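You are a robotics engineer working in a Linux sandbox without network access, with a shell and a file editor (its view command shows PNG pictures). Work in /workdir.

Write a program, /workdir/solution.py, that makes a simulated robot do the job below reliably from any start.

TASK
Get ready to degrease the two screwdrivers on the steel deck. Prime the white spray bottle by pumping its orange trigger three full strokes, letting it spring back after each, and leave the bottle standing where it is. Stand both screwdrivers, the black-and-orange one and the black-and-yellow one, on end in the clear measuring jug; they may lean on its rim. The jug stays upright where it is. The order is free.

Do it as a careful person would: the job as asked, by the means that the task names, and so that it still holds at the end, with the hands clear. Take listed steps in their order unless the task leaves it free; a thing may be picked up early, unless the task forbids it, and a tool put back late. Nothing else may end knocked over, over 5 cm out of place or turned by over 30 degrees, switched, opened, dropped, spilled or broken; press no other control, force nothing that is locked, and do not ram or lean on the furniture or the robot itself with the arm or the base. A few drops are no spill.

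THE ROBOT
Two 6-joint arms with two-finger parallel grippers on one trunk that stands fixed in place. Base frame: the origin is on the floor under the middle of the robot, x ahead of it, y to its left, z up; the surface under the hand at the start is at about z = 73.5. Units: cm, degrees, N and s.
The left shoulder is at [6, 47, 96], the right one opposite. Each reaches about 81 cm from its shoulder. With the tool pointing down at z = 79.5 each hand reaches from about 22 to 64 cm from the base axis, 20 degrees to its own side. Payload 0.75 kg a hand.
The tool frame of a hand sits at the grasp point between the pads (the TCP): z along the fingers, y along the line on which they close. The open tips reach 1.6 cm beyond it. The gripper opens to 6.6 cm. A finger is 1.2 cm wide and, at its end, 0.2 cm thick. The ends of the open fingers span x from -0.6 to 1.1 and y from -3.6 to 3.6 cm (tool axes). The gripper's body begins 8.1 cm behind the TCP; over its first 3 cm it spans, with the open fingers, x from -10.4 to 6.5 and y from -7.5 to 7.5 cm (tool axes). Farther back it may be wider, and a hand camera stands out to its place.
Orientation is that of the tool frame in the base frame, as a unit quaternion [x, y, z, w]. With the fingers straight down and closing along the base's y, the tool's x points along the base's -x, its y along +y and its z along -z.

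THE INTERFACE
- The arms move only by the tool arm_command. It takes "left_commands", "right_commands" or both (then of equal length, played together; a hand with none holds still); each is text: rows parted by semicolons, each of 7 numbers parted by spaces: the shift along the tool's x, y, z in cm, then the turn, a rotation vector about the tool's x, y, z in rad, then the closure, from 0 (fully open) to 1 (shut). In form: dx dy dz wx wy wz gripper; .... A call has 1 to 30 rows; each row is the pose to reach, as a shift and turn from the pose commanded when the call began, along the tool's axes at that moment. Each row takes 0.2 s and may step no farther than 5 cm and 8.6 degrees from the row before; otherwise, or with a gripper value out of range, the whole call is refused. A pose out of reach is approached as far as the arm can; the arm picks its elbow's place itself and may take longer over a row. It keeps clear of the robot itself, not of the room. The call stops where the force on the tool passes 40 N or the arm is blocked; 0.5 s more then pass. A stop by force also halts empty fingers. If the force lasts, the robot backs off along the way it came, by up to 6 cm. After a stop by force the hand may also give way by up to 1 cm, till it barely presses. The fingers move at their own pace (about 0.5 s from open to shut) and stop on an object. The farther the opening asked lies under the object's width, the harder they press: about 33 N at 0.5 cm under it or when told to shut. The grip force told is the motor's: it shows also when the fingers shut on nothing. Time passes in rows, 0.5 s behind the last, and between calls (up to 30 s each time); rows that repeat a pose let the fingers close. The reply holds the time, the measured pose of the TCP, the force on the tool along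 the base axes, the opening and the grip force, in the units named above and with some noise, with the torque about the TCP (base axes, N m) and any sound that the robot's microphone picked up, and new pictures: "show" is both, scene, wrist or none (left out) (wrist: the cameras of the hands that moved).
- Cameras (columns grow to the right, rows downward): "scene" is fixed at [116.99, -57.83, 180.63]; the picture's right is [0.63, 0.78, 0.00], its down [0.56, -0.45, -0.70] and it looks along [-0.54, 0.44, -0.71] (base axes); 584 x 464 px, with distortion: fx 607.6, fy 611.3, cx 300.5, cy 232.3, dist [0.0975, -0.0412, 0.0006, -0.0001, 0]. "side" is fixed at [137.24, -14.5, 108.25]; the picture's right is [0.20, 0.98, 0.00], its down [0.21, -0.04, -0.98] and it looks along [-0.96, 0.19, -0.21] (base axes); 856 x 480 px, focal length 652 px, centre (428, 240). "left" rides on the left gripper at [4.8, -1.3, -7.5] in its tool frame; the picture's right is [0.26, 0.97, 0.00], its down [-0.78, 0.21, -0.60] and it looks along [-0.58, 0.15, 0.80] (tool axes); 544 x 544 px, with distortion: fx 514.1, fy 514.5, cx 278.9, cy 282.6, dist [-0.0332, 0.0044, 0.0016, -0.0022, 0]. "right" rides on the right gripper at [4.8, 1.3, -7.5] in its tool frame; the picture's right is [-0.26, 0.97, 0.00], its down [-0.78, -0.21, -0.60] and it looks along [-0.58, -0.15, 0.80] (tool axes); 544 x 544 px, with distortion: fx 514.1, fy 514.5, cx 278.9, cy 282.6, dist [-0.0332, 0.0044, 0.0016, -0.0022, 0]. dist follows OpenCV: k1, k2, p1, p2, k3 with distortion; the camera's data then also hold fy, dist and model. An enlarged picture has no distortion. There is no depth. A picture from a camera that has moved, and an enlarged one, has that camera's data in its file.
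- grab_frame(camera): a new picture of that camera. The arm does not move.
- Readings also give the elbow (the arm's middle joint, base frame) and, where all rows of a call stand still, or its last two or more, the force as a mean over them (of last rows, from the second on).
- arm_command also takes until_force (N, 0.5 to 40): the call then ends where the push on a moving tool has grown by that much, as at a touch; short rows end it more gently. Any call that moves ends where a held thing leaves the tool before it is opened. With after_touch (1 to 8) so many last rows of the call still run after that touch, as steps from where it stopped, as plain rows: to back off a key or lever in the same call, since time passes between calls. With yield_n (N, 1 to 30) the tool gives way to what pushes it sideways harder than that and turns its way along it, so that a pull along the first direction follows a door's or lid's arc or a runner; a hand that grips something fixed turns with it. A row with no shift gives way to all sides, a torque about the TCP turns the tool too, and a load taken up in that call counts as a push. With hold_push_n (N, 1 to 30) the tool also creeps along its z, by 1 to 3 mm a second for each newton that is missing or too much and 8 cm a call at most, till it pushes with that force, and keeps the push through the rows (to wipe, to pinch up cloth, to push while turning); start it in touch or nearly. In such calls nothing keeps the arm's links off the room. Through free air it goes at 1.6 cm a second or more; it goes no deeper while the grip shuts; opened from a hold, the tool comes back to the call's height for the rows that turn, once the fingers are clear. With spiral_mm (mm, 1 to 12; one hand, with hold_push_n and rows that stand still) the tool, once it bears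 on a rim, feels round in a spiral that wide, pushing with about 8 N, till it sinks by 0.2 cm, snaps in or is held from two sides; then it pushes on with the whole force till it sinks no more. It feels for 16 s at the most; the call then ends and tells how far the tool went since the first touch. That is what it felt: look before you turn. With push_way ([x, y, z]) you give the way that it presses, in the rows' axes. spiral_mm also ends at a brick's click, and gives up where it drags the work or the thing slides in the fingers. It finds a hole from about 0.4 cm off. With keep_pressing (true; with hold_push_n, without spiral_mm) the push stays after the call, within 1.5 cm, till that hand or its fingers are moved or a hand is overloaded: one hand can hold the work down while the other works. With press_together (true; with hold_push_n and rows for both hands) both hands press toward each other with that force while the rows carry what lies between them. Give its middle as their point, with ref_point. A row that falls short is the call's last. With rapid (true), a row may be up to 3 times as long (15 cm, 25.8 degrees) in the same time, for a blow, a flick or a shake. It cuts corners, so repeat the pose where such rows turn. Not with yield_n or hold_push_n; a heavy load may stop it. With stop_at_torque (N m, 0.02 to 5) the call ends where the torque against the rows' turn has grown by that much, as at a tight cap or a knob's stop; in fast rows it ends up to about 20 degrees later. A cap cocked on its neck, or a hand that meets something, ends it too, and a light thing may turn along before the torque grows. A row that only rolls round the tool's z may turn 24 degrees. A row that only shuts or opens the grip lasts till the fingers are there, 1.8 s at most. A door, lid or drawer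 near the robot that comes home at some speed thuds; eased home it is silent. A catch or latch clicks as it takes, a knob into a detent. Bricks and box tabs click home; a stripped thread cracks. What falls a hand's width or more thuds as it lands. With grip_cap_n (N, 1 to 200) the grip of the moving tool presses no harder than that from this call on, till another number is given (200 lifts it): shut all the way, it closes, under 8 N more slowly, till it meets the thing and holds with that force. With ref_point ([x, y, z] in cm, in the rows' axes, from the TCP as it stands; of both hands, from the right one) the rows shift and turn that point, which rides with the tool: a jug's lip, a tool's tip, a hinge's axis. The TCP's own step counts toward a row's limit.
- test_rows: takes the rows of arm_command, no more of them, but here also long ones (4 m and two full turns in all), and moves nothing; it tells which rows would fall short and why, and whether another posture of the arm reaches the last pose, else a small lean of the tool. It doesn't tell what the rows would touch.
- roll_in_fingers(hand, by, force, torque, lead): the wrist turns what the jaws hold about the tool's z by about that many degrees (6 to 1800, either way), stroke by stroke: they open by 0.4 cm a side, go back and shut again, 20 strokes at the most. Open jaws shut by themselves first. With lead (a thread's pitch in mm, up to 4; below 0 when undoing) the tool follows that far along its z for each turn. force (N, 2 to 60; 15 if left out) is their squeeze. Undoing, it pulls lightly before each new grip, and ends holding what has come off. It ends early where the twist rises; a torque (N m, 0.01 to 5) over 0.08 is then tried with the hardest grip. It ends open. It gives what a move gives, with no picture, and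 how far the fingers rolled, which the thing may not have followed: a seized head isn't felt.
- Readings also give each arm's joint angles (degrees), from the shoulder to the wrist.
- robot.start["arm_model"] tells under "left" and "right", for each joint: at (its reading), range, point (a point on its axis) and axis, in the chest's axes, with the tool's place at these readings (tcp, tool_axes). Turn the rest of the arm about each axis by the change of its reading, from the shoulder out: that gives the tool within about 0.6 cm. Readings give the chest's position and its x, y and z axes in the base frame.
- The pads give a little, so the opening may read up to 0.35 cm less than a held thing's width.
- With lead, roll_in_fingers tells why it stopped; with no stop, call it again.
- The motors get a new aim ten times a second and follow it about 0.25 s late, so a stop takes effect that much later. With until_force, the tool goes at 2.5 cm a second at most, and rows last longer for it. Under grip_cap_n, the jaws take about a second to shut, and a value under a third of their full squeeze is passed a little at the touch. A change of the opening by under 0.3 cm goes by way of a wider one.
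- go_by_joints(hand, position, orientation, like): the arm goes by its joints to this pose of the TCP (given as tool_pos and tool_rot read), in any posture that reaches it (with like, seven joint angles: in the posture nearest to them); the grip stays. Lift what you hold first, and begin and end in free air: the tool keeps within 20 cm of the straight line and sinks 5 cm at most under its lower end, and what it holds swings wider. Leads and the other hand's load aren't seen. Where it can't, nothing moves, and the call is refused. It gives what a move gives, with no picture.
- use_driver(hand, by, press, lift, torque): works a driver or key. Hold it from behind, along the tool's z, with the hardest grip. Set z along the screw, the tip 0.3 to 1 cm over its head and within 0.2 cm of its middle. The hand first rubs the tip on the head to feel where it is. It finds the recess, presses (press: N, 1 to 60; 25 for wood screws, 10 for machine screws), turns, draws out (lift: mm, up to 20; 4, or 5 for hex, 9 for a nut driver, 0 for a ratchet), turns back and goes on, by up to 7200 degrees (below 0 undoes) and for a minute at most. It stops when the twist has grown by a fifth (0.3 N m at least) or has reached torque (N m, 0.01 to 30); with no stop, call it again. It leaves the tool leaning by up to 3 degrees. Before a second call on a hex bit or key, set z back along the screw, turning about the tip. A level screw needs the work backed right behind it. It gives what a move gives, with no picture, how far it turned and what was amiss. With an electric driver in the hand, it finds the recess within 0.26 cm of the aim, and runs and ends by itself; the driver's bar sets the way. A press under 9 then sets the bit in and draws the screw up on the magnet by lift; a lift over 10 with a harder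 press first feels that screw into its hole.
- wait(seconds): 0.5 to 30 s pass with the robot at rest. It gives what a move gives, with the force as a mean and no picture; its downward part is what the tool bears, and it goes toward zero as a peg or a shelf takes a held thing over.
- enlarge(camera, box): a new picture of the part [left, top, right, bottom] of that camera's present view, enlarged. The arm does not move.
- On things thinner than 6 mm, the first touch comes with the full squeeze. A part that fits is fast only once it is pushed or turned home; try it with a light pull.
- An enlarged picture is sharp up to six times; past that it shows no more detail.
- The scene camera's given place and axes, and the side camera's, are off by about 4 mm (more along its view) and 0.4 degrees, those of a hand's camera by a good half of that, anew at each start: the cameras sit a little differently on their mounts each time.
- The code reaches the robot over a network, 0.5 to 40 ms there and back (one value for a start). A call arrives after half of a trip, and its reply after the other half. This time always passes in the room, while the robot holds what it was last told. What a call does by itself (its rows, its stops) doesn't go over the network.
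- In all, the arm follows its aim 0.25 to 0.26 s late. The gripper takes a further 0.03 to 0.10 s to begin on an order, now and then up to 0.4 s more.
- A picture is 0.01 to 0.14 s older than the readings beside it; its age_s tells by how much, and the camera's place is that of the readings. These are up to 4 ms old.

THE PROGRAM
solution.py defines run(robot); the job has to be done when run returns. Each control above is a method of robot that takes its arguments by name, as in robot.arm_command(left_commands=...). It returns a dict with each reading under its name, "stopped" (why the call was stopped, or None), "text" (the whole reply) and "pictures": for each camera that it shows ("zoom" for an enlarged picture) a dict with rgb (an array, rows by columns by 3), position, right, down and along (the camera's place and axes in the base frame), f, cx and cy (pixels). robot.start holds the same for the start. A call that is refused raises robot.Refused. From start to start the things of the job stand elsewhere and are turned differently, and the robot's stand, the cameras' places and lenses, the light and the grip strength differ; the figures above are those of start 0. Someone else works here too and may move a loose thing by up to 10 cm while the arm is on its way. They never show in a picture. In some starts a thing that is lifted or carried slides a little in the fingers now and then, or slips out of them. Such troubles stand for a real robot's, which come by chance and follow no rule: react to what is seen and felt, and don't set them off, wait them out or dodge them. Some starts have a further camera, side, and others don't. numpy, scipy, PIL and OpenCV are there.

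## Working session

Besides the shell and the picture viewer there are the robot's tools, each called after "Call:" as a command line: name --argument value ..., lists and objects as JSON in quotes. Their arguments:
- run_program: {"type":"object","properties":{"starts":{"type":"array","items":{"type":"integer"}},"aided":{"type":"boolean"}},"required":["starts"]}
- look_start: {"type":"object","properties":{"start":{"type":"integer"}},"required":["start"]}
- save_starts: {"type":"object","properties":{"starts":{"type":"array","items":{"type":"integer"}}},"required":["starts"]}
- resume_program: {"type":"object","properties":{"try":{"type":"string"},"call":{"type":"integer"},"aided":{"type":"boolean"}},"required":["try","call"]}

Start 0 reads:
time_s: 0.0
left_tool_pos: [36.87, 66.13, 102.8]
left_tool_rot: [-0.001, 1.0, -0.009, -0.015]
left_wrist_force: [-0.4, 0.2, 0.1]
left_ft_torque: [-0.01, 0.03, 0.01]
left_opening: 6.61
left_gripper_force: 0.1
left_joint angles: [-31.8, 2.3, 0.0, 93.3, 0.0, 86.3, -31.7]
left_elbow: [12.24, 50.9, 125.72]
right_tool_pos: [38.48, -25.02, 98.83]
right_tool_rot: [-0.001, 1.0, -0.003, -0.003]
right_wrist_force: [-0.3, -0.3, -0.1]
right_ft_torque: [-0.07, -0.03, 0.0]
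right_opening: 6.57
right_gripper_force: 0.1
right_joint angles: [34.1, 8.0, 0.0, 93.7, 0.0, 78.9, 33.9]
right_elbow: [14.34, -41.27, 125.07]
chest position: [0.0, -0.0, 96.0]
chest axes: [[1.0, 0.0, 0.0], [0.0, 1.0, 0.0], [0.0, 0.0, 1.0]]
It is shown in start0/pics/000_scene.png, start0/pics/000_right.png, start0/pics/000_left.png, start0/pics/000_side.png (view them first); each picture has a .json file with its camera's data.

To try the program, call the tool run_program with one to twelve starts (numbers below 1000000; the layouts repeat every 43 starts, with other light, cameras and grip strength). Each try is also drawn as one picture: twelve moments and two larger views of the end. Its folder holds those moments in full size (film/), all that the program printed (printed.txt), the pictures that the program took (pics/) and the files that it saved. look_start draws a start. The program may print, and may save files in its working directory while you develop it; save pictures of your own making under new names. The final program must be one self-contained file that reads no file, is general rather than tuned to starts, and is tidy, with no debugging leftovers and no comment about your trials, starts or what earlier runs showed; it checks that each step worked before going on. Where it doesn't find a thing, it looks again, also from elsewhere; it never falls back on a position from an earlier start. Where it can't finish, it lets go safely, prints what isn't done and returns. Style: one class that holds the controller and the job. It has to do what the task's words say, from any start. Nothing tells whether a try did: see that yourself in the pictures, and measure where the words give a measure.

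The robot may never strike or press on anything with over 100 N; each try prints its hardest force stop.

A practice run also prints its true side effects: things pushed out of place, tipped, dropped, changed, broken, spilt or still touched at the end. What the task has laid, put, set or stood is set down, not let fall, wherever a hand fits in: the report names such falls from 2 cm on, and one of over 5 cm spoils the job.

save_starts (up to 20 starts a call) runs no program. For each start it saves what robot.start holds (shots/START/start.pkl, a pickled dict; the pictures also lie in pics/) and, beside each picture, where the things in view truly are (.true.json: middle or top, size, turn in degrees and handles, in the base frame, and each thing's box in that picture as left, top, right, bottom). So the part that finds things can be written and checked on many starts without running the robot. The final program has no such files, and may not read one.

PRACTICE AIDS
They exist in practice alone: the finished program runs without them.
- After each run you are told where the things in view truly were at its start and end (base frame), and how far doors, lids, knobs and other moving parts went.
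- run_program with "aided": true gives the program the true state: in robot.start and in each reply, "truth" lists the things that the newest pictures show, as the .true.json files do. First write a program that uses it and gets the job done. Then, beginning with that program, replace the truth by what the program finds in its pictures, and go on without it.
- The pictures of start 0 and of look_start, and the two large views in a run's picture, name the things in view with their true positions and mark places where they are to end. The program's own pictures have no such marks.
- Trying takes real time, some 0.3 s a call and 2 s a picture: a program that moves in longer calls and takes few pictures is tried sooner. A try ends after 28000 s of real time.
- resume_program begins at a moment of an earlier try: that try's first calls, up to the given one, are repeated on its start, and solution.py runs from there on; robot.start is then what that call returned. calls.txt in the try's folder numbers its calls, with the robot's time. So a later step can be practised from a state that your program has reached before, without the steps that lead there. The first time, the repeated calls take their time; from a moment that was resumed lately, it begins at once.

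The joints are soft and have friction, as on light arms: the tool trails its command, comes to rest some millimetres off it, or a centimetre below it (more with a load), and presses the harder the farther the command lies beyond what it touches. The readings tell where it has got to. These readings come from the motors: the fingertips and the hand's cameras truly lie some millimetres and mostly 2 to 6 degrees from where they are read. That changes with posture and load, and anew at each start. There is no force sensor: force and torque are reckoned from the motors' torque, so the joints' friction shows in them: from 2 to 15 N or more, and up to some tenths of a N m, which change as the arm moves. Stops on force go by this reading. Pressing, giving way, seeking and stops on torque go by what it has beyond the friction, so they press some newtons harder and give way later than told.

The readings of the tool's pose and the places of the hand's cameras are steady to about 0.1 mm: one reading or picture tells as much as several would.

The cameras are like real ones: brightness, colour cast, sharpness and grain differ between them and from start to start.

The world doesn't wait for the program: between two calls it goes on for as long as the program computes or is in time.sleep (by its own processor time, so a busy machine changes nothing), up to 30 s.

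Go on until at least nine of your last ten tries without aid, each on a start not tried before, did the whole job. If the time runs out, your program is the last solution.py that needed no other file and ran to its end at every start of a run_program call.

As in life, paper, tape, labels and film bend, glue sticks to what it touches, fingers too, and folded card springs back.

```bash
cd /workdir; ls -laR . | head -50; cat start0/pics/*.json; nproc; free -g; python3 -V; pip list 2>/dev/null | head -50
```

```text
.:
total 16
drwxr-xr-x  4 agent agent 4096 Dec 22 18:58 .
drwxr-xr-x 22 root  root  4096 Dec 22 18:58 ..
drwxr-xr-x  2 agent agent 4096 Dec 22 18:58 pics
drwxr-xr-x  3 agent agent 4096 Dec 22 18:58 start0

./pics:
total 8
drwxr-xr-x 2 agent agent 4096 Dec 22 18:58 .
drwxr-xr-x 4 agent agent 4096 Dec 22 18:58 ..

./start0:
total 12
drwxr-xr-x 3 agent agent 4096 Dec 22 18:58 .
drwxr-xr-x 4 agent agent 4096 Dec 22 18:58 ..
drwxr-xr-x 2 agent agent 4096 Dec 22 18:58 pics

./start0/pics:
total 1460
drwxr-xr-x 2 agent agent   4096 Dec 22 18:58 .
drwxr-xr-x 3 agent agent   4096 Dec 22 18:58 ..
-rw-r--r-- 1 agent agent    274 Jan  1  1970 000_left.json
-rw-r--r-- 1 agent agent 317818 Jan  1  1970 000_left.png
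-rw-r--r-- 1 agent agent    277 Jan  1  1970 000_right.json
-rw-r--r-- 1 agent agent 317640 Jan  1  1970 000_right.png
-rw-r--r-- 1 agent agent    276 Jan  1  1970 000_scene.json
-rw-r--r-- 1 agent agent 325433 Jan  1  1970 000_scene.png
-rw-r--r-- 1 agent agent    196 Jan  1  1970 000_side.json
-rw-r--r-- 1 agent agent 500796 Jan  1  1970 000_side.png
{"position": [32.31, 65.1, 110.51], "right": [-0.2578, 0.9662, -0.0102], "down": [0.7925, 0.2175, 0.5698], "along": [0.5527, 0.1388, -0.8217], "f": 514.1, "cx": 278.9, "cy": 282.6, "fy": 514.5, "dist": [-0.0332, 0.0044, 0.0016, -0.0022, 0], "model": "radial", "age_s": 0.02}{"position": [33.88, -23.74, 106.34], "right": [0.2532, 0.9674, -0.0085], "down": [0.7811, -0.1993, 0.5918], "along": [0.5709, -0.1565, -0.806], "f": 514.1, "cx": 278.9, "cy": 282.6, "fy": 514.5, "dist": [-0.0332, 0.0044, 0.0016, -0.0022, 0], "model": "radial", "age_s": 0.025}{"position": [116.99, -57.83, 180.63], "right": [0.6293, 0.7772, 0.0], "down": [0.5551, -0.4495, -0.6999], "along": [-0.5439, 0.4405, -0.7142], "f": 607.6, "cx": 300.5, "cy": 232.3, "fy": 611.3, "dist": [0.0975, -0.0412, 0.0006, -0.0001, 0], "model": "radial", "age_s": 0.084}{"position": [137.24, -14.5, 108.25], "right": [0.1971, 0.9804, 0.0], "down": [0.2102, -0.0423, -0.9767], "along": [-0.9576, 0.1925, -0.2145], "f": 652.2, "cx": 428.0, "cy": 240.0, "age_s": 0.078}2
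               total        used        free      shared  buff/cache   available
Mem:               3           0           3           0           0           3
Swap:              0           0           0
Python 3.13.15
```

View /workdir/start0/pics/000_scene.png

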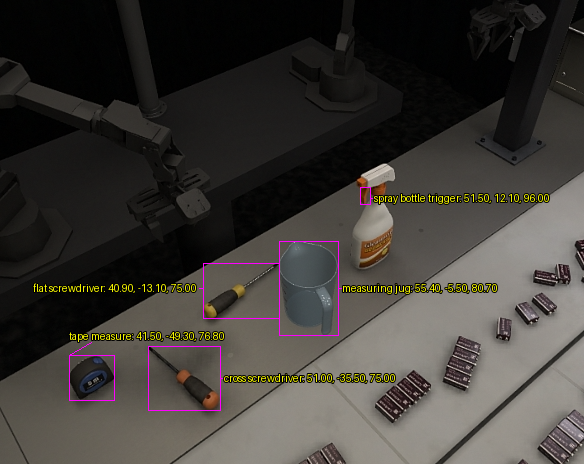

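View /workdir/start0/pics/000_right.png

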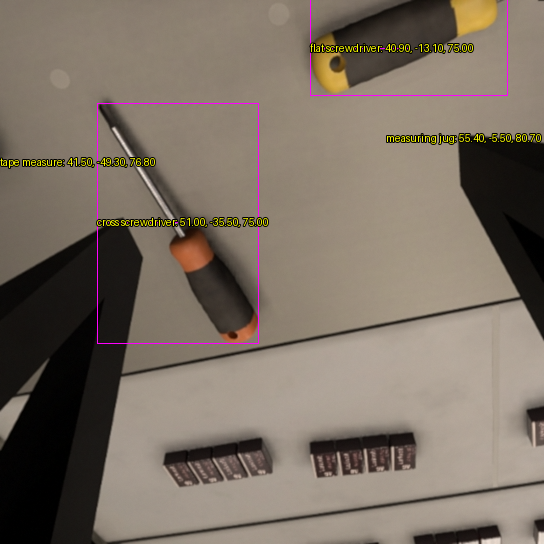

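View /workdir/start0/pics/000_left.png

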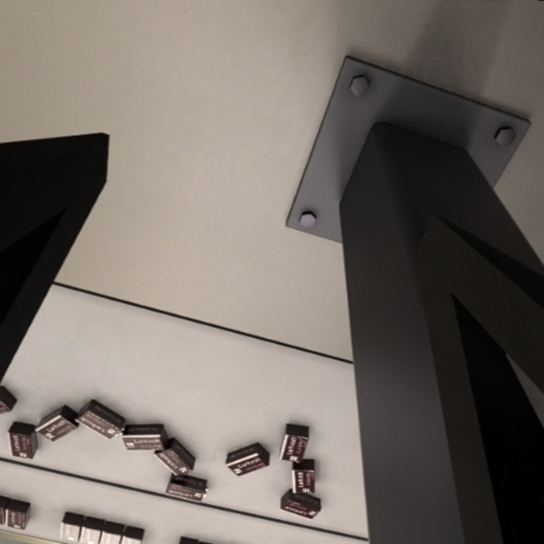

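View /workdir/start0/pics/000_side.png

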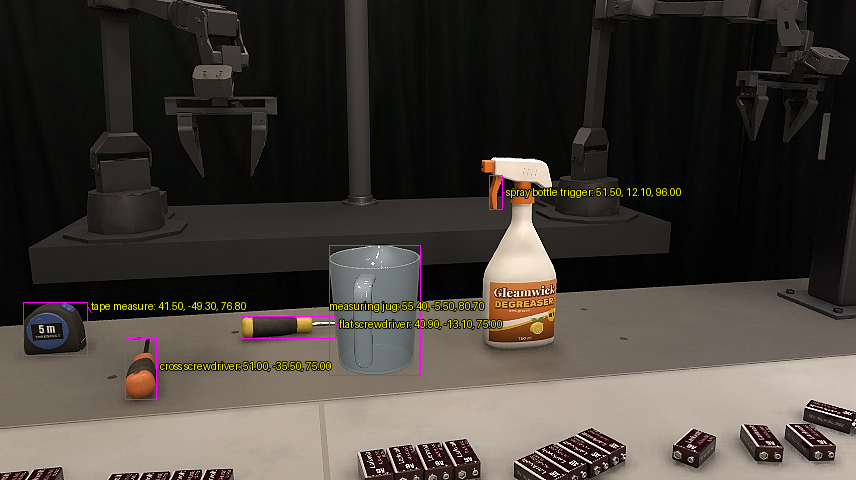

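Call:
save_starts --starts '[0,1,2,3,4,5,6,7,8,9,10,11,12,13,14,15,16,17,18,19]'

```text
shots/0: start.pkl, pics/000_scene.true.json, pics/000_right.true.json, pics/000_left.true.json, pics/000_side.true.json
shots/1: start.pkl, pics/000_scene.true.json, pics/000_right.true.json, pics/000_left.true.json, pics/000_side.true.json
shots/2: start.pkl, pics/000_scene.true.json, pics/000_right.true.json, pics/000_left.true.json, pics/000_side.true.json
shots/3: start.pkl, pics/000_scene.true.json, pics/000_right.true.json, pics/000_left.true.json, pics/000_side.true.json
shots/4: start.pkl, pics/000_scene.true.json, pics/000_right.true.json, pics/000_left.true.json, pics/000_side.true.json
shots/5: start.pkl, pics/000_scene.true.json, pics/000_right.true.json, pics/000_left.true.json, pics/000_side.true.json
start 6: the simulator could not run this start; take another
shots/7: start.pkl, pics/000_scene.true.json, pics/000_right.true.json, pics/000_left.true.json, pics/000_side.true.json
shots/8: start.pkl, pics/000_scene.true.json, pics/000_right.true.json, pics/000_left.true.json, pics/000_side.true.json
shots/9: start.pkl, pics/000_scene.true.json, pics/000_right.true.json, pics/000_left.true.json, pics/000_side.true.json
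shots/10: start.pkl, pics/000_scene.true.json, pics/000_right.true.json, pics/000_left.true.json, pics/000_side.true.json
shots/11: start.pkl, pics/000_scene.true.json, pics/000_right.true.json, pics/000_left.true.json, pics/000_side.true.json
shots/12: start.pkl, pics/000_scene.true.json, pics/000_right.true.json, pics/000_left.true.json, pics/000_side.true.json
shots/13: start.pkl, pics/000_scene.true.json, pics/000_right.true.json, pics/000_left.true.json, pics/000_side.true.json
shots/14: start.pkl, pics/000_scene.true.json, pics/000_right.true.json, pics/000_left.true.json, pics/000_side.true.json
shots/15: start.pkl, pics/000_scene.true.json, pics/000_right.true.json, pics/000_left.true.json, pics/000_side.true.json
shots/16: start.pkl, pics/000_scene.true.json, pics/000_right.true.json, pics/000_left.true.json, pics/000_side.true.json
shots/17: start.pkl, pics/000_scene.true.json, pics/000_right.true.json, pics/000_left.true.json, pics/000_side.true.json
shots/18: start.pkl, pics/000_scene.true.json, pics/000_right.true.json, pics/000_left.true.json, pics/000_side.true.json
shots/19: start.pkl, pics/000_scene.true.json, pics/000_right.true.json, pics/000_left.true.json, pics/000_side.true.json
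```

```bash
cd /workdir; ls shots/0 shots/0/pics; cat shots/0/pics/000_scene.true.json; echo; python3 -c "
import pickle,pprint
d=pickle.load(open('shots/0/start.pkl','rb'))
for k,v in d.items():
    if k=='pictures':
        for c,p in v.items(): print(c,{a:(b.shape if hasattr(b,'shape') and a=='rgb' else b) for a,b in p.items()})
    else: print(k, repr(v))
"; python3 -c "
import cv2,scipy,numpy,PIL; print(cv2.__version__,scipy.__version__,numpy.__version__,PIL.__version__)"; python3 -c "import matplotlib"; python3 -c "import torch"; python3 -c "import sklearn"; which gcc g++ cc
```

```text
shots/0:
pics
start.pkl

shots/0/pics:
000_left.json
000_left.png
000_left.true.json
000_right.json
000_right.png
000_right.true.json
000_scene.json
000_scene.png
000_scene.true.json
000_side.json
000_side.png
000_side.true.json
{"time_s": 0.0, "things": [{"name": "spray bottle trigger", "centre": [51.5, 12.1, 96.0], "handles": [[51.5, 11.4, 95.5]], "moves": "turns", "axis": [1.0, 0.0, 0.0], "pivot": [51.5, 12.5, 98.3], "now": -0.0, "shut_open": [0.0, 20.0], "box": [360, 187, 370, 204]}, {"name": "cross screwdriver", "centre": [51.0, -35.5, 75.0], "size": [20.4, 3.4, 3.1], "yaw": -170.0, "tilt": 0, "foot_top_z": [73.5, 76.6], "handles": [[56.6, -34.6, 75.0]], "box": [148, 346, 220, 410]}, {"name": "flat screwdriver", "centre": [40.9, -13.1, 75.0], "size": [21.4, 3.4, 3.1], "yaw": 97.0, "tilt": 0, "foot_top_z": [73.5, 76.6], "handles": [[41.6, -19.1, 75.0]], "box": [203, 263, 279, 318]}, {"name": "measuring jug", "centre": [55.4, -5.5, 80.7], "size": [17.3, 12.0, 14.5], "yaw": -16.0, "tilt": 0, "foot_top_z": [73.5, 88.0], "handles": [[63.1, -7.7, 81.5]], "box": [279, 241, 338, 335]}, {"name": "tape measure", "centre": [41.5, -49.3, 76.8], "size": [7.2, 3.2, 6.7], "yaw": 90.0, "tilt":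 1, "foot_top_z": [73.5, 80.2], "box": [69, 355, 114, 400]}]}
stopped None
text 'time_s: 0.0\nleft_tool_pos: [36.87, 66.13, 102.8]\nleft_tool_rot: [-0.001, 1.0, -0.009, -0.015]\nleft_wrist_force: [-0.4, 0.2, 0.1]\nleft_ft_torque: [-0.01, 0.03, 0.01]\nleft_opening: 6.61\nleft_gripper_force: 0.1\nleft_joint angles: [-31.8, 2.3, 0.0, 93.3, 0.0, 86.3, -31.7]\nleft_elbow: [12.24, 50.9, 125.72]\nright_tool_pos: [38.48, -25.02, 98.83]\nright_tool_rot: [-0.001, 1.0, -0.003, -0.003]\nright_wrist_force: [-0.3, -0.3, -0.1]\nright_ft_torque: [-0.07, -0.03, 0.0]\nright_opening: 6.57\nright_gripper_force: 0.1\nright_joint angles: [34.1, 8.0, 0.0, 93.7, 0.0, 78.9, 33.9]\nright_elbow: [14.34, -41.27, 125.07]\nchest position: [0.0, -0.0, 96.0]\nchest axes: [[1.0, 0.0, 0.0], [0.0, 1.0, 0.0], [0.0, 0.0, 1.0]]'
time_s 0.0
left_tool_pos [36.87, 66.13, 102.8]
left_tool_rot [-0.001, 1.0, -0.009, -0.015]
left_wrist_force [-0.4, 0.2, 0.1]
left_ft_torque [-0.01, 0.03, 0.01]
left_opening 6.61
left_gripper_force 0.1
left_joint angles [-31.8, 2.3, 0.0, 93.3, 0.0, 86.3, -31.7]
left_elbow [12.24, 50.9, 125.72]
right_tool_pos [38.48, -25.02, 98.83]
right_tool_rot [-0.001, 1.0, -0.003, -0.003]
right_wrist_force [-0.3, -0.3, -0.1]
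right_ft_torque [-0.07, -0.03, 0.0]
right_opening 6.57
right_gripper_force 0.1
right_joint angles [34.1, 8.0, 0.0, 93.7, 0.0, 78.9, 33.9]
right_elbow [14.34, -41.27, 125.07]
chest position [0.0, -0.0, 96.0]
chest axes [[1.0, 0.0, 0.0], [0.0, 1.0, 0.0], [0.0, 0.0, 1.0]]
scene {'position': array([116.99, -57.83, 180.63]), 'right': array([0.6293, 0.7772, 0.    ]), 'down': array([ 0.5551, -0.4495, -0.6999]), 'along': array([-0.5439,  0.4405, -0.7142]), 'f': 607.6, 'cx': 300.5, 'cy': 232.3, 'fy': 611.3, 'dist': array([ 0.0975, -0.0412,  0.0006, -0.0001,  0.    ]), 'model': 'radial', 'age_s': 0.084, 'rgb': (464, 584, 3)}
right {'position': array([ 33.88, -23.74, 106.34]), 'right': array([ 0.2532,  0.9674, -0.0085]), 'down': array([ 0.7811, -0.1993,  0.5918]), 'along': array([ 0.5709, -0.1565, -0.806 ]), 'f': 514.1, 'cx': 278.9, 'cy': 282.6, 'fy': 514.5, 'dist': array([-0.0332,  0.0044,  0.0016, -0.0022,  0.    ]), 'model': 'radial', 'age_s': 0.025, 'rgb': (544, 544, 3)}
left {'position': array([ 32.31,  65.1 , 110.51]), 'right': array([-0.2578,  0.9662, -0.0102]), 'down': array([0.7925, 0.2175, 0.5698]), 'along': array([ 0.5527,  0.1388, -0.8217]), 'f': 514.1, 'cx': 278.9, 'cy': 282.6, 'fy': 514.5, 'dist': array([-0.0332,  0.0044,  0.0016, -0.0022,  0.    ]), 'model': 'radial', 'age_s': 0.02, 'rgb': (544, 544, 3)}
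side {'position': array([137.24, -14.5 , 108.25]), 'right': array([0.1971, 0.9804, 0.    ]), 'down': array([ 0.2102, -0.0423, -0.9767]), 'along': array([-0.9576,  0.1925, -0.2145]), 'f': 652.2, 'cx': 428.0, 'cy': 240.0, 'age_s': 0.078, 'rgb': (480, 856, 3)}
arm_model {'left': {'at': [-31.76, 2.34, 0.0, 93.33, -0.04, 86.34, -31.73], 'range': [[-175.0, 175.0], [-104.0, 70.0], [0.0, 0.0], [2.0, 178.0], [-175.0, 175.0], [-105.0, 126.0], [-175.0, 175.0]], 'point': [[6.0, 47.0, -4.81], [6.0, 47.0, 0.0], [6.0, 47.0, 0.0], [12.1, 50.78, 29.73], [29.02, 61.25, 27.76], [37.48, 66.49, 26.77], [37.17, 66.3, 16.3]], 'axis': [[0.0, 0.0, -1.0], [-0.5264, 0.8503, 0.0], [0.0, 0.0, 0.0], [-0.5264, 0.8503, 0.0], [-0.8461, -0.5238, 0.0988], [-0.5263, 0.8503, 0.0007], [0.0302, 0.0179, 0.9994]], 'slides': [False, False, False, False, False, False, False], 'tcp': [36.89, 66.13, 6.81], 'tool_axes': [[-0.9996, -0.001, 0.0295], [-0.0016, 0.9998, -0.0178], [-0.0294, -0.0179, -0.9994]]}, 'right': {'at': [34.11, 7.98, 0.0, 93.73, -0.03, 78.9, 33.92], 'range': [[-175.0, 175.0], [-104.0, 70.0], [0.0, 0.0], [2.0, 178.0], [-175.0, 175.0], [-105.0, 126.0], [-175.0, 175.0]], 'point': [[6.0, -47.0, -4.8], [6.0, -47.0, 0.0], [6.0, -47.0, 0.0], [14.33, -41.36, 28.88], [30.55, -30.38, 24.83], [38.65, -24.89, 22.8], [38.56, -24.95, 12.32]], 'axis': [[0.0, 0.0, 1.0], [-0.5607, 0.828, 0.0], [0.0, 0.0, 0.0], [-0.5607, 0.828, 0.0], [0.8108, 0.5491, -0.2029], [-0.5608, 0.8279, -0.0005], [-0.0085, -0.0063, -0.9999]], 'slides': [False, False, False, False, False, False, False], 'tcp': [38.49, -25.01, 2.82], 'tool_axes': [[-1.0, -0.0026, 0.0078], [-0.0026, 1.0, -0.0063], [-0.0077, -0.0063, -1.0]]}}
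4.12.0 1.16.1 2.3.5 12.3.0Traceback (most recent call last):
  File "<string>", line 1, in <module>
    import matplotlib
ModuleNotFoundError: No module named 'matplotlib'
Traceback (most recent call last):
  File "<string>", line 1, in <module>
    import torch
ModuleNotFoundError: No module named 'torch'
Traceback (most recent call last):
  File "<string>", line 1, in <module>
    import sklearn
ModuleNotFoundError: No module named 'sklearn'
which: no gcc in (/usr/local/sbin:/usr/local/bin:/usr/sbin:/usr/bin:/sbin:/bin)
which: no g++ in (/usr/local/sbin:/usr/local/bin:/usr/sbin:/usr/bin:/sbin:/bin)
which: no cc in (/usr/local/sbin:/usr/local/bin:/usr/sbin:/usr/bin:/sbin:/bin)
```

Call:
save_starts --starts '[20,21,22,23,24,25,26,27,28,29,30,31,32]'

```text
shots/20: start.pkl, pics/000_scene.true.json, pics/000_right.true.json, pics/000_left.true.json, pics/000_side.true.json
shots/21: start.pkl, pics/000_scene.true.json, pics/000_right.true.json, pics/000_left.true.json, pics/000_side.true.json
shots/22: start.pkl, pics/000_scene.true.json, pics/000_right.true.json, pics/000_left.true.json, pics/000_side.true.json
shots/23: start.pkl, pics/000_scene.true.json, pics/000_right.true.json, pics/000_left.true.json, pics/000_side.true.json
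shots/24: start.pkl, pics/000_scene.true.json, pics/000_right.true.json, pics/000_left.true.json, pics/000_side.true.json
shots/25: start.pkl, pics/000_scene.true.json, pics/000_right.true.json, pics/000_left.true.json, pics/000_side.true.json
shots/26: start.pkl, pics/000_scene.true.json, pics/000_right.true.json, pics/000_left.true.json, pics/000_side.true.json
shots/27: start.pkl, pics/000_scene.true.json, pics/000_right.true.json, pics/000_left.true.json, pics/000_side.true.json
shots/28: start.pkl, pics/000_scene.true.json, pics/000_right.true.json, pics/000_left.true.json, pics/000_side.true.json
shots/29: start.pkl, pics/000_scene.true.json, pics/000_right.true.json, pics/000_left.true.json, pics/000_side.true.json
shots/30: start.pkl, pics/000_scene.true.json, pics/000_right.true.json, pics/000_left.true.json, pics/000_side.true.json
shots/31: start.pkl, pics/000_scene.true.json, pics/000_right.true.json, pics/000_left.true.json, pics/000_side.true.json
shots/32: start.pkl, pics/000_scene.true.json, pics/000_right.true.json, pics/000_left.true.json, pics/000_side.true.json
```

```bash
cd /workdir; mkdir -p dev v; cat > dev/sheet.py <<'E'
import sys,cv2,numpy as np,glob,os
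def sheet(files,out,cols=4,w=480,labels=None):
    ims=[]
    for i,f in enumerate(files):
        im=cv2.imread(f) if isinstance(f,str) else f
        if im is None: im=np.zeros((100,100,3),np.uint8)
        im=cv2.resize(im,(w,int(im.shape[0]*w/im.shape[1])),interpolation=cv2.INTER_AREA)
        lab=labels[i] if labels else (f[-36:] if isinstance(f,str) else str(i))
        cv2.putText(im,str(lab),(3,14),0,0.45,(0,255,0),1)
        ims.append(im)
    h=max(i.shape[0] for i in ims)
    ims=[np.pad(i,((0,h-i.shape[0]),(0,0),(0,0))) for i in ims]
    while len(ims)%cols: ims.append(np.zeros_like(ims[0]))
    cv2.imwrite(out,np.vstack([np.hstack(ims[i:i+cols]) for i in range(0,len(ims),cols)]))
if __name__=='__main__':
    sheet(sys.argv[4:],sys.argv[1],int(sys.argv[2]),int(sys.argv[3]))
E
python3 dev/sheet.py v/s1.png 4 480 $(for i in 0 1 2 3 4 5 7 8 9 10 11 12; do echo shots/$i/pics/000_scene.png; done)
python3 dev/sheet.py v/s2.png 4 480 $(for i in 13 14 15 16 17 18 19 20 21 22 23 24; do echo shots/$i/pics/000_scene.png; done)
python3 - <<'E'
import json,glob,pickle,os
for s in range(33):
    if not os.path.exists(f'shots/{s}'): continue
    d=pickle.load(open(f'shots/{s}/start.pkl','rb'))
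    T={}
    for f in glob.glob(f'shots/{s}/pics/*.true.json'):
        for t in json.load(open(f))['things']: T[t['name']]=t
    print(s,list(d['pictures']),d['left_tool_pos'],d['right_tool_pos'],d['pictures']['scene']['position'],d['pictures']['scene']['rgb'].shape)
    for n,t in sorted(T.items()):
        print('    ',n,t['centre'],t.get('size'),t.get('yaw'),t.get('foot_top_z'),t.get('handles'),t.get('axis'),t.get('pivot'),t.get('shut_open'))
E
```

```text
0 ['scene', 'right', 'left', 'side'] [36.87, 66.13, 102.8] [38.48, -25.02, 98.83] [116.99 -57.83 180.63] (464, 584, 3)
     cross screwdriver [51.0, -35.5, 75.0] [20.4, 3.4, 3.1] -170.0 [73.5, 76.6] [[56.6, -34.6, 75.0]] None None None
     flat screwdriver [40.9, -13.1, 75.0] [21.4, 3.4, 3.1] 97.0 [73.5, 76.6] [[41.6, -19.1, 75.0]] None None None
     measuring jug [55.4, -5.5, 80.7] [17.3, 12.0, 14.5] -16.0 [73.5, 88.0] [[63.1, -7.7, 81.5]] None None None
     spray bottle trigger [51.5, 12.1, 96.0] None None None [[51.5, 11.4, 95.5]] [1.0, 0.0, 0.0] [51.5, 12.5, 98.3] [0.0, 20.0]
     tape measure [41.5, -49.3, 76.8] [7.2, 3.2, 6.7] 90.0 [73.5, 80.2] None None None None
1 ['scene', 'right', 'left', 'side'] [30.78, 57.14, 108.74] [38.0, -32.93, 99.88] [ 93.41 -47.51 166.52] (464, 584, 3)
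     camera light switch [37.6, 71.6, 102.0] None None None [[37.0, 71.6, 102.3]] [0.0, 1.0, 0.0] [38.8, 71.6, 101.5] [-25.0, 25.0]
     cross screwdriver [48.9, -46.9, 75.0] [20.4, 3.4, 3.1] -77.0 [73.5, 76.6] [[47.6, -41.4, 75.0]] None None None
     flat screwdriver [33.3, -17.4, 75.0] [21.4, 3.4, 3.1] -92.0 [73.5, 76.6] [[33.5, -11.4, 75.0]] None None None
     measuring jug [55.3, -20.3, 80.7] [17.3, 12.0, 14.5] -13.0 [73.5, 88.0] [[63.2, -22.1, 81.5]] None None None
     spray bottle trigger [51.5, 7.1, 96.0] None None None [[51.5, 6.4, 95.5]] [1.0, 0.0, 0.0] [51.5, 7.5, 98.3] [0.0, 20.0]
     tape measure [41.5, -54.3, 76.8] [7.2, 3.2, 6.7] 90.0 [73.5, 80.2] None None None None
2 ['scene', 'right', 'left', 'side'] [36.38, 67.06, 103.96] [47.67, -36.7, 98.78] [ 97.1  -24.59 159.77] (464, 584, 3)
     block battery [82.9, -23.0, 74.4] [2.6, 4.8, 1.7] 84.0 [73.5, 75.2] None None None None
     camera light switch [37.6, 76.6, 102.0] None None None [[37.0, 76.6, 102.3]] [0.0, 1.0, 0.0] [38.8, 76.6, 101.5] [-25.0, 25.0]
     cross screwdriver [45.6, -28.7, 75.0] [20.4, 3.4, 3.1] 155.0 [73.5, 76.6] [[50.7, -31.1, 75.0]] None None None
     flat screwdriver [38.3, -10.6, 75.0] [21.4, 3.4, 3.1] -91.0 [73.5, 76.6] [[38.4, -4.6, 75.0]] None None None
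     measuring jug [52.6, -9.1, 80.7] [17.3, 12.0, 14.5] -174.0 [73.5, 88.0] [[44.6, -9.9, 81.5]] None None None
     spray bottle trigger [51.5, 12.1, 96.0] None None None [[51.5, 11.4, 95.5]] [1.0, 0.0, 0.0] [51.5, 12.5, 98.3] [0.0, 20.0]
     tape measure [41.5, -42.9, 76.8] [7.2, 3.2, 6.7] 90.0 [73.5, 80.2] None None None None
3 ['scene', 'right', 'left', 'side'] [34.35, 69.78, 103.0] [39.77, -23.98, 95.78] [ 63.82 -53.26 170.82] (464, 584, 3)
     camera light switch [42.6, 76.6, 102.0] None None None [[42.0, 76.6, 102.3]] [0.0, 1.0, 0.0] [43.8, 76.6, 101.5] [-25.0, 25.0]
     cross screwdriver [63.0, -29.9, 75.0] [20.4, 3.4, 3.1] -124.0 [73.5, 76.6] [[66.2, -25.2, 75.0]] None None None
     flat screwdriver [42.3, 5.2, 75.0] [21.4, 3.4, 3.1] 92.0 [73.5, 76.6] [[42.5, -0.8, 75.0]] None None None
     measuring jug [58.5, -8.2, 80.7] [17.3, 12.0, 14.5] -79.0 [73.5, 88.0] [[60.0, -16.1, 81.5]] None None None
     spray bottle [56.5, 15.7, 87.0] [11.1, 5.8, 27.0] 90.0 [73.5, 100.5] None None None None
     spray bottle trigger [56.5, 12.1, 96.0] None None None [[56.5, 11.4, 95.5]] [1.0, 0.0, 0.0] [56.5, 12.5, 98.3] [0.0, 20.0]
     tape measure [51.3, -37.0, 76.8] [7.2, 3.2, 6.7] 90.0 [73.5, 80.2] None None None None
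4 ['scene', 'right', 'left', 'side'] [30.37, 57.76, 104.63] [33.33, -25.31, 103.9] [ 97.21 -46.75 164.11] (464, 584, 3)
     cross screwdriver [49.1, -47.0, 75.0] [20.4, 3.4, 3.1] -88.0 [73.5, 76.6] [[48.9, -41.4, 75.0]] None None None
     flat screwdriver [36.5, -12.8, 75.0] [21.4, 3.4, 3.1] -127.0 [73.5, 76.6] [[40.1, -8.0, 75.0]] None None None
     measuring jug [54.6, -18.0, 80.7] [17.3, 12.0, 14.5] 72.0 [73.5, 88.0] [[57.1, -10.4, 81.5]] None None None
     spray bottle trigger [51.5, 7.1, 96.0] None None None [[51.5, 6.4, 95.5]] [1.0, 0.0, 0.0] [51.5, 7.5, 98.3] [0.0, 20.0]
     tape measure [41.5, -58.3, 76.8] [7.2, 3.2, 6.7] 90.0 [73.5, 80.2] None None None None
5 ['scene', 'right', 'left', 'side'] [35.19, 68.53, 99.75] [43.68, -30.88, 97.51] [122.52 -20.48 191.44] (464, 584, 3)
     block battery [82.3, -28.6, 74.4] [2.6, 4.8, 1.7] 85.0 [73.5, 75.2] None None None None
     cross screwdriver [51.8, -28.2, 75.0] [20.4, 3.4, 3.1] -168.0 [73.5, 76.6] [[57.3, -27.1, 75.0]] None None None
     flat screwdriver [34.0, -2.8, 75.0] [21.4, 3.4, 3.1] -117.0 [73.5, 76.6] [[36.7, 2.6, 75.0]] None None None
     measuring jug [52.2, -8.5, 80.7] [17.3, 12.0, 14.5] -168.0 [73.5, 88.0] [[44.3, -10.3, 81.5]] None None None
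     spray bottle trigger [51.5, 12.1, 96.0] None None None [[51.5, 11.4, 95.5]] [1.0, 0.0, 0.0] [51.5, 12.5, 98.3] [0.0, 20.0]
     tape measure [35.4, -37.0, 76.8] [7.2, 3.2, 6.7] 90.0 [73.5, 80.2] None None None None
7 ['scene', 'right', 'left', 'side'] [38.64, 63.06, 105.19] [41.27, -33.67, 101.63] [116.63  24.84 150.51] (464, 584, 3)
     cross screwdriver [39.7, -38.3, 75.0] [20.4, 3.4, 3.1] 173.0 [73.5, 76.6] [[45.3, -39.0, 75.0]] None None None
     flat screwdriver [33.9, -11.8, 75.0] [21.4, 3.4, 3.1] 99.0 [73.5, 76.6] [[34.8, -17.8, 75.0]] None None None
     measuring jug [57.6, -18.5, 80.7] [17.3, 12.0, 14.5] 126.0 [73.5, 88.0] [[52.9, -12.0, 81.5]] None None None
     spray bottle trigger [51.5, 12.1, 96.0] None None None [[51.5, 11.4, 95.5]] [1.0, 0.0, 0.0] [51.5, 12.5, 98.3] [0.0, 20.0]
     tape measure [41.5, -53.7, 76.8] [7.2, 3.2, 6.7] 90.0 [73.5, 80.2] None None None None
8 ['scene', 'right', 'left', 'side'] [28.79, 60.64, 100.92] [35.72, -27.93, 101.21] [ 96.4  -41.84 148.22] (464, 584, 3)
     camera light switch [37.6, 71.6, 102.0] None None None [[37.0, 71.6, 102.3]] [0.0, 1.0, 0.0] [38.8, 71.6, 101.5] [-25.0, 25.0]
     cross screwdriver [37.4, -30.5, 75.0] [20.4, 3.4, 3.1] 73.0 [73.5, 76.6] [[35.7, -35.9, 75.0]] None None None
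     flat screwdriver [37.3, -7.0, 75.0] [21.4, 3.4, 3.1] -70.0 [73.5, 76.6] [[35.2, -1.4, 75.0]] None None None
     measuring jug [57.2, -12.0, 80.7] [17.3, 12.0, 14.5] -12.0 [73.5, 88.0] [[65.1, -13.6, 81.5]] None None None
     spray bottle trigger [51.5, 7.1, 96.0] None None None [[51.5, 6.4, 95.5]] [1.0, 0.0, 0.0] [51.5, 7.5, 98.3] [0.0, 20.0]
     tape measure [41.5, -52.2, 76.8] [7.2, 3.2, 6.7] 90.0 [73.5, 80.2] None None None None
9 ['scene', 'right', 'left', 'side'] [31.59, 72.47, 95.23] [33.7, -10.82, 104.08] [118.21 -18.24 199.41] (464, 584, 3)
     cross screwdriver [57.1, -27.6, 75.0] [20.4, 3.4, 3.1] 1.0 [73.5, 76.6] [[51.5, -27.7, 75.0]] None None None
     flat screwdriver [36.9, 9.7, 75.0] [21.4, 3.4, 3.1] 171.0 [73.5, 76.6] [[42.8, 8.8, 75.0]] None None None
     measuring jug [59.5, 2.8, 80.7] [17.3, 12.0, 14.5] -86.0 [73.5, 88.0] [[60.1, -5.2, 81.5]] None None None
     spray bottle [51.5, 20.7, 87.0] [11.1, 5.8, 27.0] 90.0 [73.5, 100.5] None None None None
     spray bottle trigger [51.5, 17.1, 96.0] None None None [[51.5, 16.4, 95.5]] [1.0, 0.0, 0.0] [51.5, 17.5, 98.3] [0.0, 20.0]
     tape measure [41.5, -38.6, 76.8] [7.2, 3.2, 6.7] 90.0 [73.5, 80.2] None None None None
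10 ['scene', 'right', 'left', 'side'] [37.11, 65.75, 102.48] [41.51, -35.44, 100.87] [121.26   4.25 194.31] (464, 584, 3)
     cross screwdriver [36.7, -32.9, 75.0] [20.4, 3.4, 3.1] 168.0 [73.5, 76.6] [[42.2, -34.0, 75.0]] None None None
     flat screwdriver [40.1, -4.8, 75.0] [21.4, 3.4, 3.1] -94.0 [73.5, 76.6] [[40.5, 1.2, 75.0]] None None None
     measuring jug [56.1, -16.8, 80.7] [17.3, 12.0, 14.5] 41.0 [73.5, 88.0] [[62.1, -11.5, 81.5]] None None None
     spray bottle trigger [51.5, 12.1, 96.0] None None None [[51.5, 11.4, 95.5]] [1.0, 0.0, 0.0] [51.5, 12.5, 98.3] [0.0, 20.0]
     tape measure [41.5, -46.3, 76.8] [7.2, 3.2, 6.7] 90.0 [73.5, 80.2] None None None None
11 ['scene', 'right', 'left', 'side'] [36.46, 66.48, 95.86] [35.93, -21.35, 105.66] [ 96.49 -66.57 186.96] (464, 584, 3)
     cross screwdriver [58.5, -27.2, 75.0] [20.4, 3.4, 3.1] 95.0 [73.5, 76.6] [[59.0, -32.8, 75.0]] None None None
     flat screwdriver [37.9, 0.7, 75.0] [21.4, 3.4, 3.1] 135.0 [73.5, 76.6] [[42.1, -3.6, 75.0]] None None None
     measuring jug [57.5, -3.9, 80.7] [17.3, 12.0, 14.5] 65.0 [73.5, 88.0] [[60.9, 3.4, 81.5]] None None None
     spray bottle trigger [51.3, 12.2, 96.0] None None None [[51.3, 11.5, 95.5]] [1.0, -0.04, 0.0] [51.3, 12.6, 98.3] [0.0, 20.0]
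     tape measure [46.5, -37.0, 76.8] [7.2, 3.2, 6.7] 90.0 [73.5, 80.2] None None None None
12 ['scene', 'right', 'left', 'side'] [38.79, 62.45, 101.11] [37.43, -26.68, 100.88] [126.8  -15.88 146.98] (464, 584, 3)
     cross screwdriver [52.2, -44.7, 75.0] [20.4, 3.4, 3.1] 91.0 [73.5, 76.6] [[52.3, -50.3, 75.0]] None None None
     flat screwdriver [36.5, -26.8, 75.0] [21.4, 3.4, 3.1] -73.0 [73.5, 76.6] [[34.7, -21.0, 75.0]] None None None
     measuring jug [55.9, -7.9, 80.7] [17.3, 12.0, 14.5] -141.0 [73.5, 88.0] [[49.7, -13.0, 81.5]] None None None
     spray bottle trigger [51.5, 12.1, 96.0] None None None [[51.5, 11.4, 95.5]] [1.0, 0.0, 0.0] [51.5, 12.5, 98.3] [0.0, 20.0]
     tape measure [41.5, -49.1, 76.8] [7.2, 3.2, 6.7] 90.0 [73.5, 80.2] None None None None
13 ['scene', 'right', 'left', 'side'] [35.26, 68.51, 100.17] [36.57, -20.26, 103.39] [ 94.87 -45.13 150.35] (464, 584, 3)
     cross screwdriver [55.3, -24.6, 75.0] [20.4, 3.4, 3.1] 50.0 [73.5, 76.6] [[51.7, -28.9, 75.0]] None None None
     flat screwdriver [35.3, -10.4, 75.0] [21.4, 3.4, 3.1] -73.0 [73.5, 76.6] [[33.5, -4.6, 75.0]] None None None
     measuring jug [54.1, -3.9, 80.7] [17.3, 12.0, 14.5] -20.0 [73.5, 88.0] [[61.6, -6.6, 81.5]] None None None
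     spray bottle [51.5, 15.7, 87.0] [11.1, 5.8, 27.0] 90.0 [73.5, 100.5] None None None None
     spray bottle trigger [51.5, 12.1, 96.0] None None None [[51.5, 11.4, 95.5]] [1.0, 0.0, 0.0] [51.5, 12.5, 98.3] [0.0, 20.0]
     tape measure [36.3, -37.0, 76.8] [7.2, 3.2, 6.7] 90.0 [73.5, 80.2] None None None None
14 ['scene', 'right', 'left', 'side'] [27.87, 62.13, 101.54] [36.25, -20.78, 100.69] [100.9  -34.75 155.27] (464, 584, 3)
     cross screwdriver [56.0, -30.7, 75.0] [20.4, 3.4, 3.1] -6.0 [73.5, 76.6] [[50.4, -30.1, 75.0]] None None None
     flat screwdriver [37.6, -0.3, 75.0] [21.4, 3.4, 3.1] -88.0 [73.5, 76.6] [[37.3, 5.7, 75.0]] None None None
     measuring jug [55.8, -9.6, 80.7] [17.3, 12.0, 14.5] 45.0 [73.5, 88.0] [[61.5, -3.9, 81.5]] None None None
     spray bottle [51.5, 10.8, 87.0] [11.1, 5.8, 27.0] 90.0 [73.5, 100.5] None None None None
     spray bottle trigger [51.5, 7.1, 96.0] None None None [[51.5, 6.4, 95.5]] [1.0, 0.0, 0.0] [51.5, 7.5, 98.3] [0.0, 20.0]
     tape measure [41.5, -37.6, 76.8] [7.2, 3.2, 6.7] 90.0 [73.5, 80.2] None None None None
15 ['scene', 'right', 'left', 'side'] [32.79, 71.49, 101.36] [37.12, -19.24, 98.81] [113.35  41.04 147.87] (464, 584, 3)
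     cross screwdriver [41.7, -19.1, 75.0] [20.4, 3.4, 3.1] 173.0 [73.5, 76.6] [[47.3, -19.8, 75.0]] None None None
     flat screwdriver [38.9, 1.3, 75.0] [21.4, 3.4, 3.1] 110.0 [73.5, 76.6] [[40.9, -4.4, 75.0]] None None None
     measuring jug [56.9, -2.5, 80.7] [17.3, 12.0, 14.5] 136.0 [73.5, 88.0] [[51.2, 3.1, 81.5]] None None None
     spray bottle trigger [56.5, 17.1, 96.0] None None None [[56.5, 16.4, 95.5]] [1.0, 0.0, 0.0] [56.5, 17.5, 98.3] [0.0, 20.0]
     tape measure [46.5, -34.8, 76.8] [7.2, 3.2, 6.7] 90.0 [73.5, 80.2] None None None None
16 ['scene', 'right', 'left', 'side'] [30.94, 56.76, 108.94] [36.62, -35.89, 102.9] [101.07 -65.6  146.83] (464, 584, 3)
     cross screwdriver [54.2, -46.5, 75.0] [20.4, 3.4, 3.1] -43.0 [73.5, 76.6] [[50.1, -42.7, 75.0]] None None None
     flat screwdriver [31.6, -24.3, 75.0] [21.4, 3.4, 3.1] -86.0 [73.5, 76.6] [[31.2, -18.3, 75.0]] None None None
     measuring jug [55.8, -17.3, 80.7] [17.3, 12.0, 14.5] 119.0 [73.5, 88.0] [[51.8, -10.3, 81.5]] None None None
     spray bottle trigger [51.5, 7.1, 96.0] None None None [[51.5, 6.4, 95.5]] [1.0, 0.0, 0.0] [51.5, 7.5, 98.3] [0.0, 20.0]
     tape measure [41.5, -51.7, 76.8] [7.2, 3.2, 6.7] 90.0 [73.5, 80.2] None None None None
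17 ['scene', 'right', 'left', 'side'] [34.01, 9.85, 101.23] [38.4, -30.88, 103.91] [ 98.68   8.13 152.88] (464, 584, 3)
     cross screwdriver [66.0, -30.6, 75.0] [20.4, 3.4, 3.1] -87.0 [73.5, 76.6] [[65.7, -25.0, 75.0]] None None None
     flat screwdriver [45.0, -19.9, 75.0] [21.4, 3.4, 3.1] 167.0 [73.5, 76.6] [[50.9, -21.3, 75.0]] None None None
     measuring jug [64.2, -9.5, 80.7] [17.3, 12.0, 14.5] 90.0 [73.5, 88.0] [[64.2, -1.5, 81.5]] None None None
     spray bottle [56.5, 10.7, 87.0] [11.1, 5.8, 27.0] 90.0 [73.5, 100.5] None None None None
     spray bottle trigger [56.5, 7.1, 96.0] None None None [[56.5, 6.4, 95.5]] [1.0, 0.0, 0.0] [56.5, 7.5, 98.3] [0.0, 20.0]
     tape measure [51.2, -42.0, 76.8] [7.2, 3.2, 6.7] 90.0 [73.5, 80.2] None None None None
18 ['scene', 'right', 'left', 'side'] [30.53, 57.36, 104.53] [41.67, -32.59, 98.54] [109.18 -63.14 193.29] (464, 584, 3)
     cross screwdriver [53.4, -43.2, 75.0] [20.4, 3.4, 3.1] 119.0 [73.5, 76.6] [[56.1, -48.1, 75.0]] None None None
     flat screwdriver [36.5, -19.8, 75.0] [21.4, 3.4, 3.1] 153.0 [73.5, 76.6] [[41.9, -22.5, 75.0]] None None None
     measuring jug [56.4, -20.3, 80.7] [17.3, 12.0, 14.5] -84.0 [73.5, 88.0] [[57.3, -28.3, 81.5]] None None None
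     spray bottle trigger [51.4, 7.1, 96.0] None None None [[51.4, 6.4, 95.5]] [1.0, -0.02, 0.0] [51.4, 7.5, 98.3] [0.0, 20.0]
     tape measure [41.5, -54.3, 76.8] [7.2, 3.2, 6.7] 90.0 [73.5, 80.2] None None None None
19 ['scene', 'right', 'left', 'side'] [28.16, 61.62, 99.97] [31.19, -16.86, 106.33] [ 98.91 -28.74 157.84] (464, 584, 3)
     cross screwdriver [56.5, -25.3, 75.0] [20.4, 3.4, 3.1] -161.0 [73.5, 76.6] [[61.9, -23.5, 75.0]] None None None
     flat screwdriver [32.3, -13.3, 75.0] [21.4, 3.4, 3.1] -96.0 [73.5, 76.6] [[33.0, -7.3, 75.0]] None None None
     measuring jug [49.2, -7.2, 80.7] [17.3, 12.0, 14.5] -100.0 [73.5, 88.0] [[47.8, -15.1, 81.5]] None None None
     spray bottle [51.5, 10.8, 87.0] [11.1, 5.8, 27.0] 90.0 [73.5, 100.5] None None None None
     spray bottle trigger [51.5, 7.1, 96.0] None None None [[51.5, 6.4, 95.5]] [1.0, 0.0, 0.0] [51.5, 7.5, 98.3] [0.0, 20.0]
     tape measure [41.5, -37.5, 76.8] [7.2, 3.2, 6.7] 90.0 [73.5, 80.2] None None None None
20 ['scene', 'right', 'left', 'side'] [37.59, 64.9, 101.2] [33.82, -24.6, 105.22] [112.13 -39.37 160.37] (464, 584, 3)
     cross screwdriver [60.0, -40.7, 75.0] [20.4, 3.4, 3.1] 39.0 [73.5, 76.6] [[55.6, -44.2, 75.0]] None None None
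     flat screwdriver [42.9, -10.3, 75.0] [21.4, 3.4, 3.1] 39.0 [73.5, 76.6] [[38.2, -14.1, 75.0]] None None None
     measuring jug [63.3, -14.3, 80.7] [17.3, 12.0, 14.5] 102.0 [73.5, 88.0] [[61.6, -6.5, 81.5]] None None None
     spray bottle trigger [56.5, 12.1, 96.0] None None None [[56.5, 11.4, 95.5]] [1.0, 0.0, 0.0] [56.5, 12.5, 98.3] [0.0, 20.0]
     tape measure [46.5, -46.8, 76.8] [7.2, 3.2, 6.7] 90.0 [73.5, 80.2] None None None None
21 ['scene', 'right', 'left', 'side'] [39.59, 60.45, 98.21] [33.9, -32.27, 99.62] [-31.8  -28.09 157.94] (464, 584, 3)
     cross screwdriver [50.2, -39.7, 75.0] [20.4, 3.4, 3.1] -179.0 [73.5, 76.6] [[55.8, -39.6, 75.0]] None None None
     flat screwdriver [36.5, -24.6, 75.0] [21.4, 3.4, 3.1] 75.0 [73.5, 76.6] [[34.9, -30.4, 75.0]] None None None
     measuring jug [50.3, -24.9, 80.7] [17.3, 12.0, 14.5] -81.0 [73.5, 88.0] [[51.6, -32.9, 81.5]] None None None
     spray bottle trigger [51.5, 12.1, 96.0] None None None [[51.5, 11.4, 95.5]] [1.0, 0.0, 0.0] [51.5, 12.5, 98.3] [0.0, 20.0]
     tape measure [41.5, -52.7, 76.8] [7.2, 3.2, 6.7] 90.0 [73.5, 80.2] None None None None
22 ['scene', 'right', 'left', 'side'] [38.06, 63.52, 94.24] [37.65, -34.43, 105.53] [122.43 -53.81 186.39] (464, 584, 3)
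     cross screwdriver [47.8, -44.0, 75.0] [20.4, 3.4, 3.1] -95.0 [73.5, 76.6] [[48.3, -38.4, 75.0]] None None None
     flat screwdriver [37.0, -16.1, 75.0] [21.4, 3.4, 3.1] -88.0 [73.5, 76.6] [[36.8, -10.1, 75.0]] None None None
     measuring jug [49.8, -13.9, 80.7] [17.3, 12.0, 14.5] 105.0 [73.5, 88.0] [[47.7, -6.1, 81.5]] None None None
     spray bottle trigger [51.2, 17.1, 96.0] None None None [[51.2, 16.4, 95.5]] [1.0, -0.03, 0.0] [51.2, 17.5, 98.3] [0.0, 20.0]
     tape measure [41.5, -49.5, 76.8] [7.2, 3.2, 6.7] 90.0 [73.5, 80.2] None None None None
23 ['scene', 'right', 'left', 'side'] [38.24, 63.81, 103.47] [33.43, -30.82, 101.6] [ 93.89 -41.86 153.81] (464, 584, 3)
     camera light switch [37.6, 81.6, 102.0] None None None [[37.0, 81.6, 102.3]] [0.0, 1.0, 0.0] [38.8, 81.6, 101.5] [-25.0, 25.0]
     cross screwdriver [43.8, -36.7, 75.0] [20.4, 3.4, 3.1] 0.0 [73.5, 76.6] [[38.2, -36.7, 75.0]] None None None
     flat screwdriver [37.8, -25.3, 75.0] [21.4, 3.4, 3.1] 25.0 [73.5, 76.6] [[32.3, -27.8, 75.0]] None None None
     measuring jug [57.6, -10.6, 80.7] [17.3, 12.0, 14.5] 179.0 [73.5, 88.0] [[49.6, -10.4, 81.5]] None None None
     spray bottle trigger [51.5, 17.1, 96.0] None None None [[51.5, 16.4, 95.5]] [1.0, 0.0, 0.0] [51.5, 17.5, 98.3] [0.0, 20.0]
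     tape measure [41.5, -48.2, 76.8] [7.2, 3.2, 6.7] 90.0 [73.5, 80.2] None None None None
24 ['scene', 'right', 'left', 'side'] [32.79, 71.31, 97.54] [31.96, -15.12, 104.41] [  2.6   77.48 168.09] (464, 584, 3)
     camera light switch [37.6, 81.6, 102.0] None None None [[37.0, 81.6, 102.3]] [0.0, 1.0, 0.0] [38.8, 81.6, 101.5] [-25.0, 25.0]
     cross screwdriver [51.3, -29.2, 75.0] [20.4, 3.4, 3.1] -117.0 [73.5, 76.6] [[53.9, -24.2, 75.0]] None None None
     flat screwdriver [42.3, 9.5, 75.0] [21.4, 3.4, 3.1] -171.0 [73.5, 76.6] [[48.2, 10.5, 75.0]] None None None
     measuring jug [44.1, -5.2, 80.7] [17.3, 12.0, 14.5] -156.0 [73.5, 88.0] [[36.7, -8.4, 81.5]] None None None
     spray bottle trigger [51.5, 17.1, 96.0] None None None [[51.5, 16.4, 95.5]] [1.0, 0.0, 0.0] [51.5, 17.5, 98.3] [0.0, 20.0]
     tape measure [41.5, -36.6, 76.8] [7.2, 3.2, 6.7] 90.0 [73.5, 80.2] None None None None
25 ['scene', 'right', 'left', 'side'] [37.44, 64.96, 97.59] [37.19, -23.97, 100.13] [ 61.93 -58.37 158.31] (464, 584, 3)
     cross screwdriver [42.4, -37.3, 75.0] [20.4, 3.4, 3.1] -1.0 [73.5, 76.6] [[36.8, -37.2, 75.0]] None None None
     flat screwdriver [35.1, -7.4, 75.0] [21.4, 3.4, 3.1] 108.0 [73.5, 76.6] [[37.0, -13.1, 75.0]] None None None
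     measuring jug [55.7, -18.5, 80.7] [17.3, 12.0, 14.5] -33.0 [73.5, 88.0] [[62.5, -22.8, 81.5]] None None None
     spray bottle trigger [51.5, 17.1, 96.0] None None None [[51.5, 16.4, 95.5]] [1.0, 0.0, 0.0] [51.5, 17.5, 98.3] [0.0, 20.0]
     tape measure [41.5, -44.4, 76.8] [7.2, 3.2, 6.7] 90.0 [73.5, 80.2] None None None None
26 ['scene', 'right', 'left', 'side'] [25.28, 65.41, 105.5] [32.75, -13.43, 99.43] [ 84.75 -31.73 159.79] (464, 584, 3)
     camera light switch [37.6, 76.6, 102.0] None None None [[37.0, 76.6, 102.3]] [0.0, 1.0, 0.0] [38.8, 76.6, 101.5] [-25.0, 25.0]
     cross screwdriver [52.7, -19.6, 75.0] [20.4, 3.4, 3.1] -19.0 [73.5, 76.6] [[47.4, -17.8, 75.0]] None None None
     flat screwdriver [35.7, 10.0, 75.0] [21.4, 3.4, 3.1] 110.0 [73.5, 76.6] [[37.8, 4.3, 75.0]] None None None
     measuring jug [59.1, -1.1, 80.7] [17.3, 12.0, 14.5] 80.0 [73.5, 88.0] [[60.4, 6.9, 81.5]] None None None
     spray bottle [51.5, 15.7, 87.0] [11.1, 5.8, 27.0] 90.0 [73.5, 100.5] None None None None
     spray bottle trigger [51.5, 12.1, 96.0] None None None [[51.5, 11.4, 95.5]] [1.0, 0.0, 0.0] [51.5, 12.5, 98.3] [0.0, 20.0]
     tape measure [38.1, -37.0, 76.8] [7.2, 3.2, 6.7] 90.0 [73.5, 80.2] None None None None
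27 ['scene', 'right', 'left', 'side'] [28.94, 60.59, 102.87] [38.87, -24.63, 103.36] [ 61.66 -80.4  199.64] (464, 584, 3)
     cross screwdriver [53.6, -39.3, 75.0] [20.4, 3.4, 3.1] -125.0 [73.5, 76.6] [[56.8, -34.7, 75.0]] None None None
     flat screwdriver [40.2, -11.6, 75.0] [21.4, 3.4, 3.1] -78.0 [73.5, 76.6] [[39.0, -5.7, 75.0]] None None NoneTraceback (most recent call last):
  File "<stdin>", line 10, in <module>
KeyError: 'centre'
```

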